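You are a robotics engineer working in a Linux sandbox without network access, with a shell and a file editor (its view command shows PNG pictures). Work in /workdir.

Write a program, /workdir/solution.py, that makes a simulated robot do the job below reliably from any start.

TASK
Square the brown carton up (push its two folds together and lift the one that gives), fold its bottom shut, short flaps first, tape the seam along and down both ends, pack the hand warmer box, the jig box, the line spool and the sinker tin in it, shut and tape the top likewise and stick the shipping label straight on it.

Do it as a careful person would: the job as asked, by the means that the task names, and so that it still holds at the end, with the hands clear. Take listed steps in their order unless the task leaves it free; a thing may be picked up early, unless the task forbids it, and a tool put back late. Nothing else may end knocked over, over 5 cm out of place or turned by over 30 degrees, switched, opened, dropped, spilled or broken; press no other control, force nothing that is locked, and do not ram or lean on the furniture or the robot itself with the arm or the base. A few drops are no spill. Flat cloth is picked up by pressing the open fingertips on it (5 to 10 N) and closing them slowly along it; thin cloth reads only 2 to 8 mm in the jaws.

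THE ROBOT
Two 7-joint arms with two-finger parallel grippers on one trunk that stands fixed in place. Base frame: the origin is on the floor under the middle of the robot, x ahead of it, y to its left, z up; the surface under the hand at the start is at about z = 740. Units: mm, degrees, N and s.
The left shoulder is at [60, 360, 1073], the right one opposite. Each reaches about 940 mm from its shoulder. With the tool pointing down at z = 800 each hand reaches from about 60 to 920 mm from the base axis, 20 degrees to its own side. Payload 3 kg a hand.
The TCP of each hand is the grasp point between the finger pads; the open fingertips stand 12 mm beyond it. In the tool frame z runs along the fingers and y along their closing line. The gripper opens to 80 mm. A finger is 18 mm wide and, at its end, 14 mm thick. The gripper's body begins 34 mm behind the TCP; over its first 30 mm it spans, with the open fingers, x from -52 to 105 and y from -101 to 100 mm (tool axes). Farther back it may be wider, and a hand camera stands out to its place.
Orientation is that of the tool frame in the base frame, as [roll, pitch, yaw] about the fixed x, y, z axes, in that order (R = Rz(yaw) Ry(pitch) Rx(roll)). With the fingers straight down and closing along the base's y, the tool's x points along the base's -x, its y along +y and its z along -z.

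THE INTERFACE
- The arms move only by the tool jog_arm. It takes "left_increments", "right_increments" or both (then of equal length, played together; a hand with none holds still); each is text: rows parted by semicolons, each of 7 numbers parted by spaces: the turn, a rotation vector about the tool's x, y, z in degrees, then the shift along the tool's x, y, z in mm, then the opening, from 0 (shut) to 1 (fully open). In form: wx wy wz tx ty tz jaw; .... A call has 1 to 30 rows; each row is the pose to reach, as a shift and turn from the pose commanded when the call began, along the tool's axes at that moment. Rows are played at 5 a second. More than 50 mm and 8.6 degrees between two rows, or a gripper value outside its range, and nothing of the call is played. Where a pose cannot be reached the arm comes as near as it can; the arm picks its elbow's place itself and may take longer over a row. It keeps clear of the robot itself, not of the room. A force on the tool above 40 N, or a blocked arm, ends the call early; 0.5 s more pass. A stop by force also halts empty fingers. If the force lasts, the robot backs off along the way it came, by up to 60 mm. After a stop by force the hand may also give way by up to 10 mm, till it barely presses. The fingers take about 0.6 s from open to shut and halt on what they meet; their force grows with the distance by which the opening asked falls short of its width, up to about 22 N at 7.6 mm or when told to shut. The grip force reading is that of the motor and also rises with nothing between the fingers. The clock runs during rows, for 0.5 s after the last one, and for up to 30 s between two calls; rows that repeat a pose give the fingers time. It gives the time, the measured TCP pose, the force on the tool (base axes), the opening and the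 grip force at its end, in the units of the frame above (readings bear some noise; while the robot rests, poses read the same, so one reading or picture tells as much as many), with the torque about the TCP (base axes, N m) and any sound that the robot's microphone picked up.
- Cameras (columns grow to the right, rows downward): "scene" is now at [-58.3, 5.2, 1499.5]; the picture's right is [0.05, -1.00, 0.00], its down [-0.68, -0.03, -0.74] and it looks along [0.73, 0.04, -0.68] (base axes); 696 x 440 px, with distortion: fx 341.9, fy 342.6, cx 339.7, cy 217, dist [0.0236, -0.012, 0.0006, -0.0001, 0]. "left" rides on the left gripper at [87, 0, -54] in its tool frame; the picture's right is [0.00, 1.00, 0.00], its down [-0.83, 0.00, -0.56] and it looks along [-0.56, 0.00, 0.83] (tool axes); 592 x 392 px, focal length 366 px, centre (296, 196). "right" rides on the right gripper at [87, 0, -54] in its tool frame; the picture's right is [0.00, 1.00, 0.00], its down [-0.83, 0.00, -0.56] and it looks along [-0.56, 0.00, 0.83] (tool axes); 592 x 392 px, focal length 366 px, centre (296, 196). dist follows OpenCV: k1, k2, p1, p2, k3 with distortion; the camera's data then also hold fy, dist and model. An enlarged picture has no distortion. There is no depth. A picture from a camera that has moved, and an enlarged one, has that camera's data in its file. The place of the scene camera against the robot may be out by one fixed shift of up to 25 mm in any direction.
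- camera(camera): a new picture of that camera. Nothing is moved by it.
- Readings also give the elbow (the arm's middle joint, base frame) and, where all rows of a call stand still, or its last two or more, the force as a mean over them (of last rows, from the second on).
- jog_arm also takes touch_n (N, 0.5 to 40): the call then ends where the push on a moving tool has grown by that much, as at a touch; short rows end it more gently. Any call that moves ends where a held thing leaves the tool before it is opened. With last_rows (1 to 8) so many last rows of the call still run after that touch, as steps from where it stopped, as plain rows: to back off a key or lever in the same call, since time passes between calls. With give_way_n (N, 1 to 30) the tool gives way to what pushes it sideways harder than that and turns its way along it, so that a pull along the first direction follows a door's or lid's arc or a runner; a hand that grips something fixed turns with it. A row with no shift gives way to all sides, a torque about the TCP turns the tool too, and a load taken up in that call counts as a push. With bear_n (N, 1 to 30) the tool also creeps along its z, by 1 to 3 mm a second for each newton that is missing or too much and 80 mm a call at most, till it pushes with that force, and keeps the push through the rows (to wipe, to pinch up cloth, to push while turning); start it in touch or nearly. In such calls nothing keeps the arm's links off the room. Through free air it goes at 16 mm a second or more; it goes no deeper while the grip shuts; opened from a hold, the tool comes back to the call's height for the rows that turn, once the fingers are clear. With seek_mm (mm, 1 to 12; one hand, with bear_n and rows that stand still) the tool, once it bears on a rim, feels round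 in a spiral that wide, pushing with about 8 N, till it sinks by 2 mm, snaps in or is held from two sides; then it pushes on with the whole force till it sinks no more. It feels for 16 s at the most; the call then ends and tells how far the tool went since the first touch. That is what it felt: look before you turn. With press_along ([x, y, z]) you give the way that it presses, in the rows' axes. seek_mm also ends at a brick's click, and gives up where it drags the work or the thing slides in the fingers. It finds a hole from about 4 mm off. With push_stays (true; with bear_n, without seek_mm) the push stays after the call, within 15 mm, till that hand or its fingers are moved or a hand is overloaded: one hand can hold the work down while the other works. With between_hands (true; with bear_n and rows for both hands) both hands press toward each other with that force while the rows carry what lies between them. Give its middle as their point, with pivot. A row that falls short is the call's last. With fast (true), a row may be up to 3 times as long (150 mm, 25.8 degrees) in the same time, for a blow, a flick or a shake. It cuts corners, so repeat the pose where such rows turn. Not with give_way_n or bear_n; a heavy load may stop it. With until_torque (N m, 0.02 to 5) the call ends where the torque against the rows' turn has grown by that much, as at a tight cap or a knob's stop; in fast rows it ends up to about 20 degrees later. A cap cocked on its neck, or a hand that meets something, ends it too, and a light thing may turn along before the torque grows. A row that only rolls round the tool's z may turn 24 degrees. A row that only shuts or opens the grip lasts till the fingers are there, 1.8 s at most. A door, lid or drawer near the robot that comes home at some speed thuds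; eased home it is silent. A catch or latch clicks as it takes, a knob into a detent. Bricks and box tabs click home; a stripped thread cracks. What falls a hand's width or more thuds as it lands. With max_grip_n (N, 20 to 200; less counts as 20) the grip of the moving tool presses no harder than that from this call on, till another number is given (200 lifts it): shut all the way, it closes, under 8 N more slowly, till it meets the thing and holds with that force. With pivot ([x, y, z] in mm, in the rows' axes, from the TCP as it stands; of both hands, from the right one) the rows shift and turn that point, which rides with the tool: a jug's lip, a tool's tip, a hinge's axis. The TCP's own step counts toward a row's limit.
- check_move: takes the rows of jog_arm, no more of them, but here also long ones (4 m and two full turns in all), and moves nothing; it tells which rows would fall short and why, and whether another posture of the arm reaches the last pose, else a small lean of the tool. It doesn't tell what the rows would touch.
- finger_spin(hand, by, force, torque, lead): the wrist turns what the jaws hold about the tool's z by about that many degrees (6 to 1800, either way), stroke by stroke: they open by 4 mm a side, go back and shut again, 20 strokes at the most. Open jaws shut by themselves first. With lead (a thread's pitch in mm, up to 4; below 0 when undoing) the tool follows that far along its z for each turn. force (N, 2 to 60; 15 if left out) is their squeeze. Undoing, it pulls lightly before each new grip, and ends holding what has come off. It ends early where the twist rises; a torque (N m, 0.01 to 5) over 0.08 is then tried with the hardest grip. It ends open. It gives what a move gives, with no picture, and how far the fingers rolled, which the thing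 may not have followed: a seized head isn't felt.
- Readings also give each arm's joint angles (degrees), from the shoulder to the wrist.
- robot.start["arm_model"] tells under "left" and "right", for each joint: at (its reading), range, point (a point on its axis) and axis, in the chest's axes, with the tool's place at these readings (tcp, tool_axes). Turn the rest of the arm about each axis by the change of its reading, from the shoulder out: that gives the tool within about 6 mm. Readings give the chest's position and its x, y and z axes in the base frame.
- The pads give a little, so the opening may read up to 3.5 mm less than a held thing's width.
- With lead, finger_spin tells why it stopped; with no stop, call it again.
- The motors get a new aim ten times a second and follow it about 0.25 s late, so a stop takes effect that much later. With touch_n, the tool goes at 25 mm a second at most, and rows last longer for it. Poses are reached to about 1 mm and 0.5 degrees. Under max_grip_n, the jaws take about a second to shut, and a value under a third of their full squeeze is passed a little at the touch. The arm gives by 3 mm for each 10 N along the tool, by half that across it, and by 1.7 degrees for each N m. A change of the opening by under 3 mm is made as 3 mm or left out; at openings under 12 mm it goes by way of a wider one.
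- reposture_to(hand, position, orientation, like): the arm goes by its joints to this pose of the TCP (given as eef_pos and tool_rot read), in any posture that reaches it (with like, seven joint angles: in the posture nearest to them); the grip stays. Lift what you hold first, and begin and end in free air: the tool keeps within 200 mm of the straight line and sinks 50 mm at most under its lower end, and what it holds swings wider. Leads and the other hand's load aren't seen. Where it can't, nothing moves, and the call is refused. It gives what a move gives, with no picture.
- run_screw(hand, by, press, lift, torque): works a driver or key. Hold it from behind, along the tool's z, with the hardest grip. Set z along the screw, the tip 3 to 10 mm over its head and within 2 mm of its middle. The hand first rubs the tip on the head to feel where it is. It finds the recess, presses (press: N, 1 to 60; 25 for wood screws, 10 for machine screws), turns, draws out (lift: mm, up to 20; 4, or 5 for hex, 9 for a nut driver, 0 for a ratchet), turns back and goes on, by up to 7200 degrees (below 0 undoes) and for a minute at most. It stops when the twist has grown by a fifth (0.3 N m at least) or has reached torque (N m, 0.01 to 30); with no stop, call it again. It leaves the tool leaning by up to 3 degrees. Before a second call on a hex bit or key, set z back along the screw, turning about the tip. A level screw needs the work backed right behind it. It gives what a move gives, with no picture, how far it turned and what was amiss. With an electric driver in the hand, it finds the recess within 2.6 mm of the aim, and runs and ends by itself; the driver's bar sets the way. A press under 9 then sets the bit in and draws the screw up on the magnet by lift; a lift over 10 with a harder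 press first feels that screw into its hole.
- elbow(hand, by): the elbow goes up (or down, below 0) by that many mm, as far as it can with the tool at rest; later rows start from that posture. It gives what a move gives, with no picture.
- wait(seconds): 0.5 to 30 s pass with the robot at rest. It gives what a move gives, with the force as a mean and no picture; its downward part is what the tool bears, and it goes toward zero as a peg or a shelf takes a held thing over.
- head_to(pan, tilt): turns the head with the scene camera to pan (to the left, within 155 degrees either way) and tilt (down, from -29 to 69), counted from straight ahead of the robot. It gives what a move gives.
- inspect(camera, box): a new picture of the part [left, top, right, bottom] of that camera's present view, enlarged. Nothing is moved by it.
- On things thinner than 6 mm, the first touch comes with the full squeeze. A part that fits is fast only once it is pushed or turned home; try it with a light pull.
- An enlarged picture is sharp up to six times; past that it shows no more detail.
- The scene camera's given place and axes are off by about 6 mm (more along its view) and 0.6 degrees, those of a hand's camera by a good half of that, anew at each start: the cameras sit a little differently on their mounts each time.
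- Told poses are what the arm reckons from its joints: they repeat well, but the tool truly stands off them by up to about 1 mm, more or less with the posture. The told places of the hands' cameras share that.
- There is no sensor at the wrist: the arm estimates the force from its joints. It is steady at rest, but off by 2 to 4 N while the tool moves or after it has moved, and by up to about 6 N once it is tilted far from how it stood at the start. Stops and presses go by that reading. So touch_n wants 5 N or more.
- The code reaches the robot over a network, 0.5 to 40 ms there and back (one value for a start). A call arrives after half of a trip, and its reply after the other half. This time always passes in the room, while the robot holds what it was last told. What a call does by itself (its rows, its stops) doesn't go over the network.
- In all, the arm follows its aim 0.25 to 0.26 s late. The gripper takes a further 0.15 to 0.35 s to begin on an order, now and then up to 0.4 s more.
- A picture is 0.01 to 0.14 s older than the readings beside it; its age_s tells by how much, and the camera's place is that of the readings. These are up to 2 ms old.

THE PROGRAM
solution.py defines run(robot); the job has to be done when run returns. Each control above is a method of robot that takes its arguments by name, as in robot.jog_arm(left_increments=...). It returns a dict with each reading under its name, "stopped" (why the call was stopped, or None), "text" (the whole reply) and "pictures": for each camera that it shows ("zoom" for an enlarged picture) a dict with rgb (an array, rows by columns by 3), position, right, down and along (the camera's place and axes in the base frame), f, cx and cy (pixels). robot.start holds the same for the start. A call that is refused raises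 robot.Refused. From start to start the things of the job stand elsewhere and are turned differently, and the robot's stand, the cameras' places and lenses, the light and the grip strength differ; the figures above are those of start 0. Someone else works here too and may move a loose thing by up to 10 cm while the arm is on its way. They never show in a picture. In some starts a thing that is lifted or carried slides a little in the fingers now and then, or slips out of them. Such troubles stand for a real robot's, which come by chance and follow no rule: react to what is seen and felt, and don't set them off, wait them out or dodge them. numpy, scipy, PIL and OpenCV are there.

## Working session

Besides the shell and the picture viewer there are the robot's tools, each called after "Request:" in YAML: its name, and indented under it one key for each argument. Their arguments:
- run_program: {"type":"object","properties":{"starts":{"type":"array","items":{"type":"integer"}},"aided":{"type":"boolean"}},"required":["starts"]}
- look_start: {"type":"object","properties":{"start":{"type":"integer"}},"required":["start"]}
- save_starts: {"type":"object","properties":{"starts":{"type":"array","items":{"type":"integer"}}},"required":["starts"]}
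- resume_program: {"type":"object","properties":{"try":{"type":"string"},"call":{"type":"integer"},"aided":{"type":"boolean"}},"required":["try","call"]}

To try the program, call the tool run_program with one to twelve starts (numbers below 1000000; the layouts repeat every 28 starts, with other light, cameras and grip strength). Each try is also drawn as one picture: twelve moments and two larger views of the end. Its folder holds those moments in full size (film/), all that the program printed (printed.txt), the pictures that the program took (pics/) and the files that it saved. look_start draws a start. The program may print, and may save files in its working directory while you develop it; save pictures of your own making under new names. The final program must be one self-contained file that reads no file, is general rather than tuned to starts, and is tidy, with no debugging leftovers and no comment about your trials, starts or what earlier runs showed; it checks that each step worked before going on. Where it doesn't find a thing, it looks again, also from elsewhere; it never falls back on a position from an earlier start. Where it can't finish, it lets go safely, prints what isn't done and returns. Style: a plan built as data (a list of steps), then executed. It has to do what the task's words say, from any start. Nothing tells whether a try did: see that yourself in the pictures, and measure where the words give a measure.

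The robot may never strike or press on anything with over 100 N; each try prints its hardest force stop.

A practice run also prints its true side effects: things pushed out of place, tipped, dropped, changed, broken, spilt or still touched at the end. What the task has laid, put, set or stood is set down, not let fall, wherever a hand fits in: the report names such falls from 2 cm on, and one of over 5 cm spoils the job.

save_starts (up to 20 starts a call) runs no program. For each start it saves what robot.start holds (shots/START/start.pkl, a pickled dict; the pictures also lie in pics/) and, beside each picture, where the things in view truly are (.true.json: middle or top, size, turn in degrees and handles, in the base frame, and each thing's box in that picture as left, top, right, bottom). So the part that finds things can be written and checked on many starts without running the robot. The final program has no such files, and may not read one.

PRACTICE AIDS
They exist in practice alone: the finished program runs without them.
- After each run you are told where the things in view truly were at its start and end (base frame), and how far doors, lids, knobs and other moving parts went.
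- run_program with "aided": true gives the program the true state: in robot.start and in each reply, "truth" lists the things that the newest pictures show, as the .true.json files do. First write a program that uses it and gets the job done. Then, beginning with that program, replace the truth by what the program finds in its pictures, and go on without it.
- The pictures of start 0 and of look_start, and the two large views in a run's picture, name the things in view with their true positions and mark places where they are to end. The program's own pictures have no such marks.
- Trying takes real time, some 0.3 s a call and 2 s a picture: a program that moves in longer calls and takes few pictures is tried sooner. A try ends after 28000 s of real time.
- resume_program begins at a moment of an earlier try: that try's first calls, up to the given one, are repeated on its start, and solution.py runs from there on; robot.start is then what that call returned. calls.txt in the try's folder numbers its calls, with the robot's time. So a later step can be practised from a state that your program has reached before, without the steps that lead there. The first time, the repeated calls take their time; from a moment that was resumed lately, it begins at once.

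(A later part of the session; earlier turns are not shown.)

View /tmp/m.png

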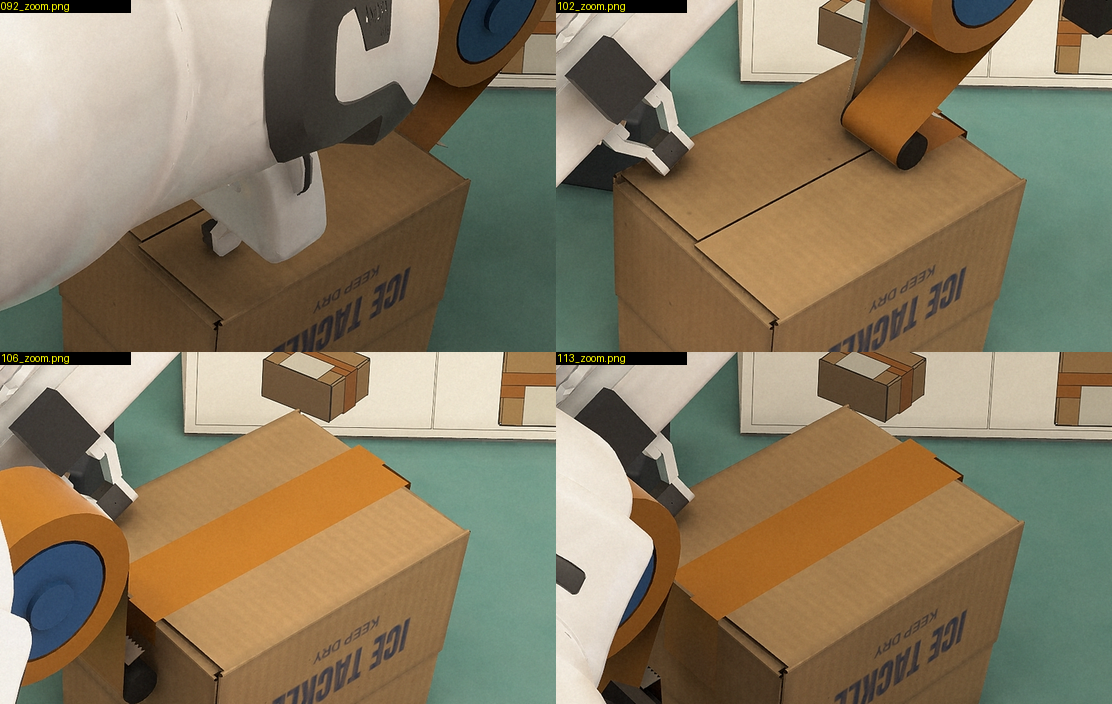

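```bash
cd /workdir; ls; wc dev/base.py dev/job.py; cat dev/base.py
```

```text
dev
ksearch.py
mont.py
pics
runs
shots
solution.py
start0
tab.py
util.py
  394  1382 22887 dev/base.py
   86   293  6045 dev/job.py
  480  1675 28932 total
import numpy as np, math, pickle, warnings
warnings.filterwarnings('ignore')
from scipy.spatial.transform import Rotation as Rot
import cv2
def A(*v): return np.array(v,float)
def unit(v):
    v=np.asarray(v,float); return v/np.linalg.norm(v)
def rot(axis,deg): return Rot.from_rotvec(unit(axis)*math.radians(deg)).as_matrix()
def frame(z,y=None,x=None):
    z=unit(z)
    if y is not None:
        y=np.asarray(y,float); y=unit(y-z*(y@z)); x=np.cross(y,z)
    else:
        x=np.asarray(x,float); x=unit(x-z*(x@z)); y=np.cross(z,x)
    return np.column_stack([x,y,z])
X,Y,Z=np.eye(3)
DOWN=frame([0,0,-1],[0,1,0])
def ang(R0,R1): return math.degrees(np.linalg.norm(Rot.from_matrix(R0.T@R1).as_rotvec()))
class Kin:
    def __init__(s,start,h):
        m=start['arm_model'][h]; C=A(*start['chest position'])
        s.at=A(*m['at']); s.rng=np.array(m['range'],float); s.pt=np.array(m['point'])+C
        s.ax=np.array([unit(a) for a in m['axis']]); s.tcp=A(*m['tcp'])+C; s.R=Rot.from_matrix(np.array(m['tool_axes']).T).as_matrix()
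    def fk(s,q):
        Rs=Rot.from_rotvec(s.ax*np.radians(q-s.at)[:,None]).as_matrix()
        R=np.eye(3); t=np.zeros(3); P=[];W=[]
        for i in range(7):
            P.append(R@s.pt[i]+t); W.append(R@s.ax[i])
            t=t+R@(s.pt[i]-Rs[i]@s.pt[i]); R=R@Rs[i]
        return R@s.tcp+t,R@s.R,np.array(P),np.array(W)
    def ik(s,p,R,q,iters=60,margin=3,null=0.0):
        q=np.array(q,float); lo=s.rng[:,0]+margin; hi=s.rng[:,1]-margin
        for it in range(iters):
            p0,R0,P,W=s.fk(q)
            e=np.r_[(p-p0)/300,Rot.from_matrix(R@R0.T).as_rotvec()]
            if np.abs(e).max()<5e-4 and (not null or it>15): break
            J=np.vstack([np.cross(W,p0-P).T/300,W.T]); w=np.ones(7)
            for _ in range(3):
                Jw=J*w; Pi=Jw.T@np.linalg.inv(Jw@Jw.T+1e-3*np.eye(6)); dq=np.degrees(Pi@e)
                bad=((q+dq<lo)&(dq<0))|((q+dq>hi)&(dq>0))
                if not bad.any(): break
                w[bad]=0.02
            if null:
                u=(2*q-lo-hi)/(hi-lo); dq-=null*(np.eye(7)-Pi@Jw)@(u**5)*20
            q=np.clip(q+dq*min(1,15/max(np.abs(dq).max(),1e-9)),lo,hi)
        p0,R0,_,_=s.fk(q)
        return q,np.linalg.norm(p-p0)+5*ang(R0,R)
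class Log:
    STD=('time','left_','right_','left joints','right joints','chest','head pan')
    def __init__(s,robot):
        s._r=robot; s.start=robot.start; s.Refused=robot.Refused; s.f=open('log.txt','w'); s.n=0
    def __getattr__(s,k):
        fn=getattr(s._r,k)
        def call(**kw):
            r=fn(**kw); s.n+=1
            f=lambda v,k=1:','.join('%.0f'%(x*k) for x in v)
            st=' '.join('%s %s F%s T%s g%.0f/%.0f'%(h[0].upper(),f(r[h+'_eef_pos']),f(r[h+'_contact_force']),f(r[h+'_wrist_torque'],100),r[h+'_finger_gap'],r[h+'_grasp_force']) for h in ('left','right')) if 'left_eef_pos' in r else ''
            s.f.write('%d %s %s | %s | %s\n'%(s.n,k,{a:(v.count(';')+1 if 'incr' in a else v) for a,v in kw.items()},st,' / '.join(l for l in r['text'].split('\n') if not l.startswith(s.STD)))); s.f.flush()
            return r
        return call
class Bot:
    def __init__(s,robot):
        robot=Log(robot)
        s.r=robot; s.last=robot.start; s.cmd={}; s.jaw={}
        s.kin={h:Kin(robot.start,h) for h in ('left','right')} if 'arm_model' in robot.start else None
        for h in ('left','right'):
            s.cmd[h]=s.pose(h); s.jaw[h]=min(1,s.last[h+'_finger_gap']/80)
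    def pose(s,h):
        return A(*s.last[h+'_eef_pos']),Rot.from_euler('xyz',s.last[h+'_tool_rot'],degrees=True).as_matrix()
    def path(s,h,wps,step=45,turn=8):
        p,R=s.cmd[h]; j=s.jaw[h]; out=[]
        for w in wps:
            p1=p if w[0] is None else A(*w[0]); R1=R if len(w)<2 or w[1] is None else w[1]; j=j if len(w)<3 or w[2] is None else w[2]
            rv=Rot.from_matrix(R.T@R1).as_rotvec()
            n=max(1,math.ceil(np.linalg.norm(p1-p)/step),math.ceil(math.degrees(np.linalg.norm(rv))/turn))
            for i in range(1,n+1): out.append((p+(p1-p)*i/n,R@Rot.from_rotvec(rv*i/n).as_matrix(),j))
            p,R=p1,R1
        return out
    def play(s,rows,**kw):
        n=max(len(v) for v in rows.values())
        rows={h:v+[v[-1]]*(n-len(v)) for h,v in rows.items()}
        for i in range(0,n,30):
            args={}
            for h,v in rows.items():
                p0,R0=s.cmd[h]
                args[h+'_increments']='; '.join(' '.join('%.3f'%x for x in [*np.degrees(Rot.from_matrix(R0.T@R).as_rotvec()),*(R0.T@(p-p0)),j]) for p,R,j in v[i:i+30])
            s.last=s.r.jog_arm(**args,**kw)
            for h,v in rows.items():
                p,R,j=v[i:i+30][-1]; s.cmd[h]=(p,R); s.jaw[h]=j
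                pm,Rm=s.pose(h)
                if not s.last['stopped'] and (np.linalg.norm(pm-p)>8+0.6*np.linalg.norm(s.last[h+'_contact_force']) or ang(R,Rm)>4+2*np.linalg.norm(s.last[h+'_wrist_torque'])):
                    print('SHORT',h,p.round(),pm.round(),round(ang(R,Rm),1),s.last[h+'_joint angles'],s.last['text'][:0]); s.cmd[h]=(pm,Rm)
            if s.last['stopped']:
                'as much as was asked' in s.last['stopped'] or print('STOP',s.r.n,s.last['stopped'][:90])
                for h in (rows if 'as much as was asked' in s.last['stopped'] else s.cmd): s.cmd[h]=s.pose(h)
                break
        return s.last
    def move(s,h,*wps,step=45,turn=8,**kw):
        return s.play({h:s.path(h,wps,step,turn)},**kw)
    def both(s,l,r,step=45,turn=8,**kw):
        return s.play({'left':s.path('left',l,step,turn),'right':s.path('right',r,step,turn)},**kw)
    def goto(s,h,p,R,like=None):
        kw={} if like is None else {'like':[float(x) for x in like]}
        s.last=s.r.reposture_to(hand=h,position=[float(x) for x in p],orientation=[float(x) for x in Rot.from_matrix(R).as_euler('xyz',degrees=True)],**kw)
        s.cmd[h]=(A(*p),R) if not s.last['stopped'] else s.pose(h)
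        if s.last['stopped']: 'as much as was asked' in s.last['stopped'] or print('STOP',s.r.n,s.last['stopped'][:90])
        return s.last
    def st(s,tag=''):
        r=s.last
        f=lambda v,k=1:','.join('%.0f'%(x*k) for x in v)
        print(tag,'t%.0f'%r['time'],*['%s %s F%s T%s g%.0f/%.0f'%(h[0].upper(),f(r[h+'_eef_pos']),f(r[h+'_contact_force']),f(r[h+'_wrist_torque'],100),r[h+'_finger_gap'],r[h+'_grasp_force']) for h in ('left','right')],*[l for l in r['text'].split('\n') if 'sound' in l or 'hear' in l])
def truth(r):
    t=r['truth']; t=t['things'] if isinstance(t,dict) else t
    return {x['name']:x for x in t}
def angles(r):
    T=truth(r); out=[]
    for k,v in T.items():
        if 'now' in v and abs(v['now'])>1: out.append('%s=%g'%(''.join(w[0] for w in k.split()[2:]),v['now']))
    if 'brown carton inside' in T: out.append('in=%d,%d,%d/%d'%(*T['brown carton inside'].get('top'),T['brown carton inside'].get('yaw')))
    if 'brown carton' in T: out.append('c=%d,%d,%d/%d/%d'%(*T['brown carton']['centre'],T['brown carton']['yaw'],T['brown carton']['tilt']))
    return ' '.join(sorted(out))
CAM_P=A(87,0,-54); CAM_R=np.column_stack([A(0,1,0),unit([-0.8272,0,-0.562]),unit([-0.562,0,0.8272])])
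def cam_pose(target,dist,along,right):
    z=unit(along); x=A(*right); x=unit(x-z*(x@z)); y=np.cross(z,x)
    R=np.column_stack([x,y,z])@CAM_R.T
    return A(*target)-z*dist-R@CAM_P,R
def project(pic,P):
    d=np.asarray(P,float)-A(*pic['position']); z=d@A(*pic['along']); x=d@A(*pic['right'])/z; y=d@A(*pic['down'])/z
    if pic.get('dist') is not None:
        k1,k2,p1,p2,k3=pic['dist']; r2=x*x+y*y; k=1+k1*r2+k2*r2*r2+k3*r2**3
        x,y=x*k+2*p1*x*y+p2*(r2+2*x*x),y*k+p1*(r2+2*y*y)+2*p2*x*y
    return np.stack([pic['cx']+pic['f']*x,pic['cy']+pic.get('fy',pic['f'])*y],-1)
def zoom_at(b,P,half,cam='scene'):
    if not hasattr(b,'cams'): b.cams=dict(b.r.start.get('pictures') or {})
    if cam not in b.cams: b.cams[cam]=b.r.camera(camera=cam)['pictures'][cam]
    pic=b.cams[cam]
    u,v=project(pic,P); w=half*pic['f']/np.linalg.norm(A(*P)-A(*pic['position'])); h=w*0.64
    H,W=pic['rgb'].shape[:2]
    u=min(max(u,w),W-w); v=min(max(v,h),H-h)
    return b.r.inspect(camera=cam,box=[int(u-w),int(v-h),int(u+w),int(v+h)])
def sd(a): return math.sin(math.radians(a))
def cd(a): return math.cos(math.radians(a))

def gun_truth(r):
    T=truth(r)
    return {k:v for k,v in T['blue tape gun'].items() if k not in ('name','box')} if 'blue tape gun' in T else None
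ROLLER=A(141.5,-50.5,0)
def gunR(phi,n,t):
    """gun axes for surface normal n (into the surface) and travel t"""
    x=n*cd(phi)+t*sd(phi); z=np.cross(t,n)
    return np.column_stack([x,np.cross(z,x),z])
LIM=np.array([[-164,164],[-99,99],[-164,164],[6,174],[-164,164],[-33,179],[-209,119]],float)
def _r(axis,a):
    return Rot.from_rotvec(np.outer(a,axis)).as_matrix()
def postures(h,p,R,stepq=2):
    """all joint solutions (degrees), their margin and elbow swivel"""
    side=1 if h=='right' else -1
    S=A(60,-360*side,1073)
    q7=np.radians(np.arange(-209,119.1,stepq))*side
    R6=R@_r(Z,-q7); d=p-R6@A(-88,0,207)-S
    a,b=math.hypot(82.5,316),math.hypot(82.5,384)
    c=((d*d).sum(1)-a*a-b*b)/(2*a*b); ok=np.abs(c)<1
    q7,R6,d,c=q7[ok],R6[ok],d[ok],c[ok]
    q4=np.arccos(c)+math.atan2(82.5,316)+math.atan2(82.5,384)
    vx=82.5*np.cos(q4)-316*np.sin(q4)-82.5; vz=82.5*np.sin(q4)+316*np.cos(q4)+384
    v6=np.einsum('nji,nj->ni',R6,d); s5=-v6[:,1]/vx; ok=np.abs(s5)<1
    if not ok.any(): return np.zeros((0,7)),np.zeros(0),np.zeros(0)
    two=lambda v:np.concatenate([v[ok],v[ok]])
    q5=np.arcsin(s5[ok]); q5=np.r_[q5,np.pi-q5]
    q7,R6,d,q4,vx,vz,v6=map(two,(q7,R6,d,q4,vx,vz,v6))
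    q6=np.arctan2(vx*np.cos(q5),vz)-np.arctan2(v6[:,0],v6[:,2])
    R3=R6@_r(Y,-q6)@_r(Z,-q5)@_r(Y,-q4)
    q2=np.arccos(np.clip(R3[:,2,2],-1,1)); q1=np.arctan2(R3[:,1,2],R3[:,0,2]); q3=np.arctan2(R3[:,2,1],-R3[:,2,0])
    back=np.abs(q1)>np.pi/2
    q1=q1+np.pi*back; q3=q3+np.pi*back; q2=np.where(back,-q2,q2)
    w=lambda v:(v+np.pi)%(2*np.pi)-np.pi
    q=np.degrees(np.column_stack([w(q1)*side,q2,w(q3)*side,q4,w(q5)*side,w(q6),q7*side]))
    m=np.minimum(q-LIM[:,0],LIM[:,1]-q); m[:,3]=np.minimum(m[:,3],q[:,3]-27); m[:,5]=np.minimum(m[:,5],q[:,5]*1.3+12)
    u=d/np.linalg.norm(d,axis=1)[:,None]; e=R3@A(82.5,0,316); e-=u*(e*u).sum(1)[:,None]
    up=Z-u*u[:,2:]; sw=np.degrees(np.arctan2((np.cross(up,e)*u).sum(1),(up*e).sum(1)))*side
    return q,m.min(1),sw
def comfort(h,p,R,maxsw=55):
    q,m,sw=postures(h,p,R)
    if not len(q): return -99,None,0
    sc=np.minimum(m,(maxsw+25-np.abs(sw))*0.7)-0.02*np.abs(sw); i=sc.argmax()
    return sc[i],q[i],sw[i]
def best_track(h,poses,maxsw=55,jump=28):
    """max-min margin path through the solutions"""
    prev=None; hist=[]
    for p,R in poses:
        q,m,sw=postures(h,p,R,2)
        if not len(q): return -99,[]
        sc=np.minimum(m,(maxsw+25-np.abs(sw))*0.7)
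        k=sc>-15
        if not k.any(): return -50,[]
        q,sc,sw=q[k],sc[k],sw[k]
        if prev is None: val=sc; src=None
        else:
            D=np.abs(q[:,None,3:]-prev[0][None,:,3:]).max(2); D=np.maximum(D,np.abs(sw[:,None]-prev[2][None]))
            V=np.where(D<jump,prev[1][None]-0.002*D,-40); src=V.argmax(1); val=np.minimum(V.max(1),sc)
        prev=(q,val,sw); hist.append((q,sw,src))
    i=prev[1].argmax(); best=prev[1][i]; out=[]
    for q,sw,src in hist[::-1]:
        out.append(np.r_[q[i],sw[i]])
        if src is not None: i=src[i]
    return best,np.array(out[::-1])

def peek(b,tag,P,half=260):
    r=zoom_at(b,P,half); b.st(tag); print('    ',angles(r)); return r
def squeeze_pose(o,n,w,half,beta=10,jaw=1):
    """hand whose open fingertips press along n on the wall that stands half from o; w: the way it points within the wall"""
    R=frame(n*cd(beta)+w*sd(beta),x=n*sd(beta)-w*cd(beta))
    return (o-n*half-R@A(9,0,12),R,jaw)
def turn(b,o0,u0,o1,u1,t0,t1,off,gap=0.4):
    """off: grip point in (forward, up) at the start"""
    def poses(s,half,lift=0):
        u=unit(u0+(u1-u0)*s); f=np.cross(u,Z); t=t0+(t1-t0)*s; R=rot(u,t0-t)
        g=o0+(o1-o0)*s+R@(f*off[0]+Z*off[1])+Z*lift; w=-Z*cd(t)+f*sd(t)
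        return squeeze_pose(g,-u,w,half,jaw=gap),squeeze_pose(g,u,w,half,jaw=gap)
    def go(*ps,**kw): b.both([p[0] for p in ps],[p[1] for p in ps],**kw)
    seq=[poses(0,135,120),poses(0,130)]+[poses(s,100,30) for s in np.linspace(0,1,7)]+[poses(1,130)]
    for i,h in enumerate(('left','right')):
        m,qs=best_track(h,[p[i][:2] for p in seq]); print(h,round(m),qs[0].round())
        b.move(h,(None,None,gap)); b.goto(h,*seq[0][i][:2],like=qs[0][:7])
    go(poses(0,130)); go(poses(0,110),step=8); go(poses(0,98),step=3); b.st('squeezed')
    go(poses(0,98,15),step=8); peek(b,'lifted',o1)
    go(*[poses(s,98,15+45*math.sin(math.pi*s)) for s in np.linspace(0,1,14)[1:]]); peek(b,'turned',o1)
    go(poses(1,98,0),step=4); b.st('down')
    go(poses(1,115),step=5); go(poses(1,150,30),poses(1,160,150))
    return peek(b,'free',o1)

def short_pose(rim,inw,th,r,lean,side,gap=0):
    """rim: middle of the opening at the short creases; inw: inward direction; the inner open finger bears on the flap"""
    z=inw*sd(lean)-Z*cd(lean); yin=inw*cd(lean)+Z*sd(lean)
    R=frame(z,y=yin*side)
    e=inw*sd(th)+Z*cd(th); n=-inw*cd(th)+Z*sd(th)
    k=float(np.clip(0.5-(yin@n)*2.5,0,1))
    corners=[yin*40+z*12,yin*54+z*12]
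    mid=corners[0]+(corners[1]-corners[0])*k
    low=min(c@n for c in corners)
    p=rim-inw*100+e*(r-mid@e)+n*(3.5+gap-low)
    return (p,R,1)
def short_flaps(b,rim,u,top=145,hold=2,look=True):
    def at(th,gap=0,up=0):
        r=np.interp(th,[0,90,145],[44,42,42]); lean=np.interp(th,[0,60,100,145],[20,25,22,6])
        out=[short_pose(rim+Z*up,-u,th,r,lean,-1,gap),short_pose(rim+Z*up,u,th,r,lean,1,gap)]
        return out
    def go(*ps,**kw): b.both([p[0] for p in ps],[p[1] for p in ps],**kw)
    for i,h in enumerate(('left','right')):
        seq=[at(0,25,70)[i]]+[at(t)[i] for t in (0,45,90,145)]
        m,qs=best_track(h,[p[:2] for p in seq]); print(h,round(m),qs[0].round())
        b.move(h,(None,None,1)); b.goto(h,*seq[0][:2],like=qs[0][:7])
    go(at(0,15)); 
    for a0,a1 in ((-8,45),(45,90),(90,top)):
        go(*[at(t) for t in np.linspace(a0,a1,9)[1:]])
        if look: peek(b,a1,rim,200)
    b.last=b.r.wait(seconds=hold)
    go(*[at(t) for t in np.linspace(top,75,8)[1:]],at(75,20,70))
    return peek(b,'free',rim,200)

def long_pose(rim,inw,away,th,r,lean=32,gap=0,side=12):
    """shut fingers on the long flap; away: the way along the seam that the hand leans"""
    z=unit(inw*sd(lean)-Z*cd(lean)); z=z*cd(side)-away*sd(side)
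    R=frame(z,x=-(inw*cd(lean)+Z*sd(lean)))
    e=inw*sd(th)+Z*cd(th); n=-inw*cd(th)+Z*sd(th)
    cs=[R@A(x,y,12) for x in (-9,9) for y in (-14,14)]
    low=min(c@n for c in cs); k=float(np.clip((R[:,0]@n)*-3,-1,1)); mid=R@A(9*k,0,12)
    p=rim+Z*4-inw*75+e*(r-mid@e)+n*(3.5+gap-low)+away*(-(mid@away)-10)
    return (p,R,0)
def long_at(rim,u,th,gap=0,up=0):
    f=np.cross(u,Z); r=np.interp(th,[0,90],[54,48])
    return [long_pose(rim+Z*up,f,u,th,r,gap=gap),long_pose(rim+Z*up,-f,-u,th,r,gap=gap)]

def boxpts(lo,hi,d=14):
    g=np.stack(np.meshgrid(*[np.linspace(a,b,max(2,int((b-a)/d)+2)) for a,b in zip(lo,hi)],indexing='ij'),-1).reshape(-1,3)
    return g[((g==lo)|(g==hi)).any(1)]
def hand_boxes(jaw):
    j=40*jaw
    return [((-9,j,-6),(9,j+14,12)),((-9,-j-14,-6),(9,-j,12)),((-10,j,-34),(10,j+25,-6)),((-10,-j-25,-34),(10,-j,-6)),((-20,-101,-108),(20,101,-34)),((-52,-17,-82),(-20,17,-44)),((20,-15,-82),(105,15,-48)),((-44,-44,-215),(44,44,-108))]
def hand_pts(p,R,jaw): return p+np.vstack([boxpts(lo,hi) for lo,hi in hand_boxes(jaw)])@R.T
def hand_gap(a,b):
    P=(hand_pts(*a)-b[0])@b[1]
    return min(np.linalg.norm(np.maximum(0,np.maximum(A(*lo)-P,P-A(*hi))),axis=1).min() for lo,hi in hand_boxes(b[2]))
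def long2(rim,inw,away,th,r,lean=30,roll=10,cam=1,gap=0,s=6):
    """open jaws across the seam, the inner finger on the flap; cam=1: camera on the side the hand leans to"""
    z=inw*sd(roll)-Z*cd(roll); yin=inw*cd(roll)+Z*sd(roll)
    x=(away*cd(lean)+z*sd(lean))*cam; z=z*cd(lean)-away*sd(lean)
    R=frame(z,x=x); sy=np.sign(R[:,1]@yin)
    e=inw*sd(th)+Z*cd(th); n=-inw*cd(th)+Z*sd(th)
    cs=[R@A(x,y*sy,12) for x in (-9,9) for y in (40,54)]
    low=min(c@n for c in cs); k=float(np.clip(0.5-(yin@n)*2.5,0,1)); mid=R@A(0,(40+14*k)*sy,12)
    p=rim+Z*4-inw*75+e*(r-mid@e)+n*(3.5+gap-low)+away*(s-mid@away)
    return (p,R,1)

class Gun:
    def __init__(s,tilt,T): s.T=A(*T); s.R=frame([sd(tilt),0,-cd(tilt)],y=-Y)
    def tool(s,o,R): return o+R@s.T,R@s.R
    def at(s,p,psi,t):
        """tool pose with the roller's axis at p; psi: lean of the gun from the vertical toward the travel t"""
        R=gunR(psi,-Z,t); return s.tool(p-R@ROLLER,R)

def arm_frames(h,q):
    side=1 if h=='right' else -1
    q=np.array(q[:7],float)*A(side,1,side,1,side,1,side)
    S=A(60,-360*side,1073)
    R3=rot(Z,q[0])@rot(Y,q[1])@rot(Z,q[2]); E=S+R3@A(82.5,0,316)
    R4=R3@rot(Y,q[3]); W=E+R4@A(-82.5,0,384)
    R5=R4@rot(Z,q[4]); R6=R5@rot(Y,q[5]); J=W+R6@A(-88,0,0)
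    return S,R3,E,R4,W,R5,R6,J,J+R6@A(0,0,207),R6@rot(Z,q[6])
def arm_balls(h,q,jaw=0.5):
    S,R3,E,R4,W,R5,R6,J,p,R=arm_frames(h,q)
    def cap(a,b,r):
        n=int(np.linalg.norm(b-a)/25)+2; return np.column_stack([np.linspace(a,b,n),np.full(n,r)])
    T=lambda *v:p+R@A(*v); j=40*jaw+7
    return np.vstack([cap(S,E-R3[:,0]*82.5,65),cap(E-R4[:,1]*55,E+R4[:,1]*55,62),cap(E+R4@A(-82.5,0,60),W-R4[:,2]*110,56),cap(W-R4[:,2]*110,W,62),cap(W-R5[:,1]*40,W+R5[:,1]*40,52),cap(W,J,52),
        cap(J-R6[:,2]*35,J+R6[:,2]*60,48),cap(T(0,-80,-55),T(0,80,-55),23),cap(T(0,-75,-85),T(0,75,-85),26),cap(T(30,0,-70),T(88,0,-64),19),cap(T(-36,0,-58),T(-36,0,-70),18),cap(T(0,j,-30),T(0,j,4),10),cap(T(0,-j,-30),T(0,-j,4),10)])
def balls_gap(a,b): return (np.linalg.norm(a[:,None,:3]-b[None,:,:3],axis=2)-a[:,None,3]-b[None,:,3]).min()
def gun_balls(o,R):
    P=[(x,-16,0,19) for x in range(-140,-10,20)]+[(37+28*cd(a),7.5+28*sd(a),z,28) for a in range(0,360,45) for z in (-6,6)]+[(x,y,z,13) for x,y in ((141.5,-50.5),(120,-38),(100,-28)) for z in (-16,0,16)]
    P=np.array(P,float); return np.column_stack([o+P[:,:3]@R.T,P[:,3]])

def box_frame(u,pitch):
    """columns: seam, across, flap direction; pitch 0: flaps point at the robot, 90: up"""
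    f=np.cross(u,Z); w=-f*cd(pitch)+Z*sd(pitch); return np.column_stack([u,np.cross(w,u),w])
def pinch_pose(o,u,pitch,cam,skew=0,depth=22):
    B=box_frame(u,pitch); n=-B[:,1] if B[:,1]@(Z*cd(pitch)+np.cross(u,Z)*sd(pitch))<0 else B[:,1]
    R=frame(-B[:,2]*cd(skew)+u*sd(skew),x=u*cam)
    return o+n*76.75+B[:,2]*(127-depth),R


def rod(a,b,r):
    n=int(np.linalg.norm(A(*b)-A(*a))/(0.9*r))+2; return np.column_stack([np.linspace(a,b,n),np.full(n,r)])
LINKS=[rod((0,0,60),(0,0,316),65),np.vstack([rod((0,-50,0),(0,50,0),62),rod((-82.5,0,60),(-82.5,0,270),56)]),np.vstack([rod((0,0,-110),(0,0,0),62),rod((0,-40,0),(0,40,0),52)]),
       np.vstack([rod((0,0,0),(-88,0,0),52),rod((-88,0,-35),(-88,0,60),48)])]
def hand_balls(jaw):
    j=40*jaw+7
    return np.vstack([rod((0,-80,-55),(0,80,-55),23),rod((0,-75,-85),(0,75,-85),26),rod((30,0,-70),(88,0,-64),19),rod((-36,0,-58),(-36,0,-70),18),rod((0,j,-30),(0,j,3),10),rod((0,-j,-30),(0,-j,3),10)])
def chain(h,q):
    side=1 if h=='right' else -1
    q=np.radians(np.atleast_2d(q)[:,:7])*A(side,1,side,1,side,1,side)
    S=np.tile(A(60,-360*side,1073),(len(q),1))
    R3=_r(Z,q[:,0])@_r(Y,q[:,1])@_r(Z,q[:,2]); E=S+R3@A(82.5,0,316)
    R4=R3@_r(Y,q[:,3]); W=E+R4@A(-82.5,0,384)
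    R5=R4@_r(Z,q[:,4]); R6=R5@_r(Y,q[:,5])
    return [(S,R3),(E,R4),(W,R5),(W,R6),(W+R6@A(-88,0,207),R6@_r(Z,q[:,6]))]
def body(h,q,jaw,load=None):
    parts=LINKS+[hand_balls(jaw) if load is None else np.vstack([hand_balls(jaw),load])]
    P=np.concatenate([p[:,None]+np.einsum('nij,kj->nki',R,b[:,:3]) for (p,R),b in zip(chain(h,q),parts)],1)
    return P,np.concatenate([b[:,3] for b in parts])
def clearance(P,r,boxes,other=None):
    d=(P[...,2]-740-r).min(-1)
    for o,R,half in boxes:
        d=np.minimum(d,(np.linalg.norm(np.maximum(np.abs((P-o)@R)-half,0),axis=-1)-r).min(-1))
    if other is not None:
        Q,s=other; D=np.sqrt(np.maximum((P*P).sum(-1)[...,None]+(Q*Q).sum(-1)-2*P@Q.T,0))
        d=np.minimum(d,(D-r[:,None]-s).min((-1,-2))-30)
    return d
TRUNK=(A(-60,0,1000),np.eye(3),A(170,170,620))
def travel(b,h,*poses,boxes=(),load=None,need=25):
    m,qs=best_track(h,[p[:2] for p in poses]); q1=qs[0][:7]; q0=A(*b.last[h+'_joint angles'])
    g='left' if h=='right' else 'right'; Q,s=body(g,b.last[g+'_joint angles'],b.jaw[g]); other=(Q[0],s)
    def score(*via):
        way=[q0,*via,q1]; q=np.vstack([np.linspace(a,c,int(np.abs(c-a).max()/4)+2) for a,c in zip(way,way[1:])])
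        P,r=body(h,q,b.jaw[h],load); d=clearance(P,r,boxes,other); d=np.minimum(d,clearance(P[:,-60:],r[-60:],[TRUNK]))
        ends=min(d[0],d[-1],need+3)-3
        return min(d.min()-ends,0)*30-np.linalg.norm(np.diff(P[:,-1],axis=0),axis=1).sum()/10-np.abs(np.diff(q,axis=0)).max(1).sum(),d.min(),ends
    best=(score(),()); rng=np.random.default_rng(0)
    for k in range(120):
        if best[0][1]>=best[0][2] and (k==0 or k>30): break
        v=np.clip((best[1][0] if best[1] and k%2 else (q0+q1)/2)+rng.normal(0,18,7),LIM[:,0]+10,LIM[:,1]-10); sc=score(v)
        if sc[0]>best[0][0]: best=(sc,(v,))
    print('travel',h[0],round(m),'gap %.0f/%.0f'%best[0][1:],len(best[1]),q1.round())
    way=[q0,*best[1],q1]
    for a,c in zip(way,way[1:]):
        for q in np.linspace(a,c,int(np.abs(c-a).max()/70)+2)[1:]:
            p,R=chain(h,q)[-1]; b.goto(h,p[0],R[0],like=q)
    b.cmd[h]=poses[0][:2] if not b.last['stopped'] else b.cmd[h]

def follow(h,q,poses,step=12,turn=3,damp=1e-3,wt=None):
    """joint tracks of the least motion from the postures q through the poses"""
    q=np.array(np.atleast_2d(q)[:,:7],float); side=1 if h=='right' else -1; sg=A(side,1,side,1,side,1,side); out=[]; miss=np.zeros(len(q))
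    p0,R0=poses[0][:2]
    for pose in poses:
        p1,R1=pose[:2]; rv=Rot.from_matrix(R1@R0.T).as_rotvec(); n=int(max(np.linalg.norm(p1-p0)/step,math.degrees(np.linalg.norm(rv))/turn))+1
        for k in list(range(1,n+1))+[n]:
            p,R=p0+(p1-p0)*k/n,Rot.from_rotvec(rv*k/n).as_matrix()@R0
            (S,R3),(E,R4),(W,R5),(_,R6),(T,RT)=chain(h,q); a=np.radians(q[:,0])*side
            axes=np.stack([np.tile(Z,(len(q),1)),np.column_stack([-np.sin(a),np.cos(a),0*a]),R3[:,:,2],R4[:,:,1],R4[:,:,2],R5[:,:,1],R6[:,:,2]],1)*sg[:,None]
            J=np.concatenate([np.cross(axes,T[:,None]-np.stack([S,S,S,E,W,W,T],1))/300,axes],2)
            e=np.concatenate([(p-T)/300,Rot.from_matrix(R@RT.transpose(0,2,1)).as_rotvec()],1)
            Jw=J if wt is None else J*wt[:,None]
            q=q+np.degrees((Jw@np.linalg.solve(J.transpose(0,2,1)@Jw+damp*np.eye(6),e[...,None]))[...,0])
        miss=np.maximum(miss,np.abs(e).max(1)*300); out.append(q); p0,R0=p1,R1
    return np.stack(out,1),miss
```

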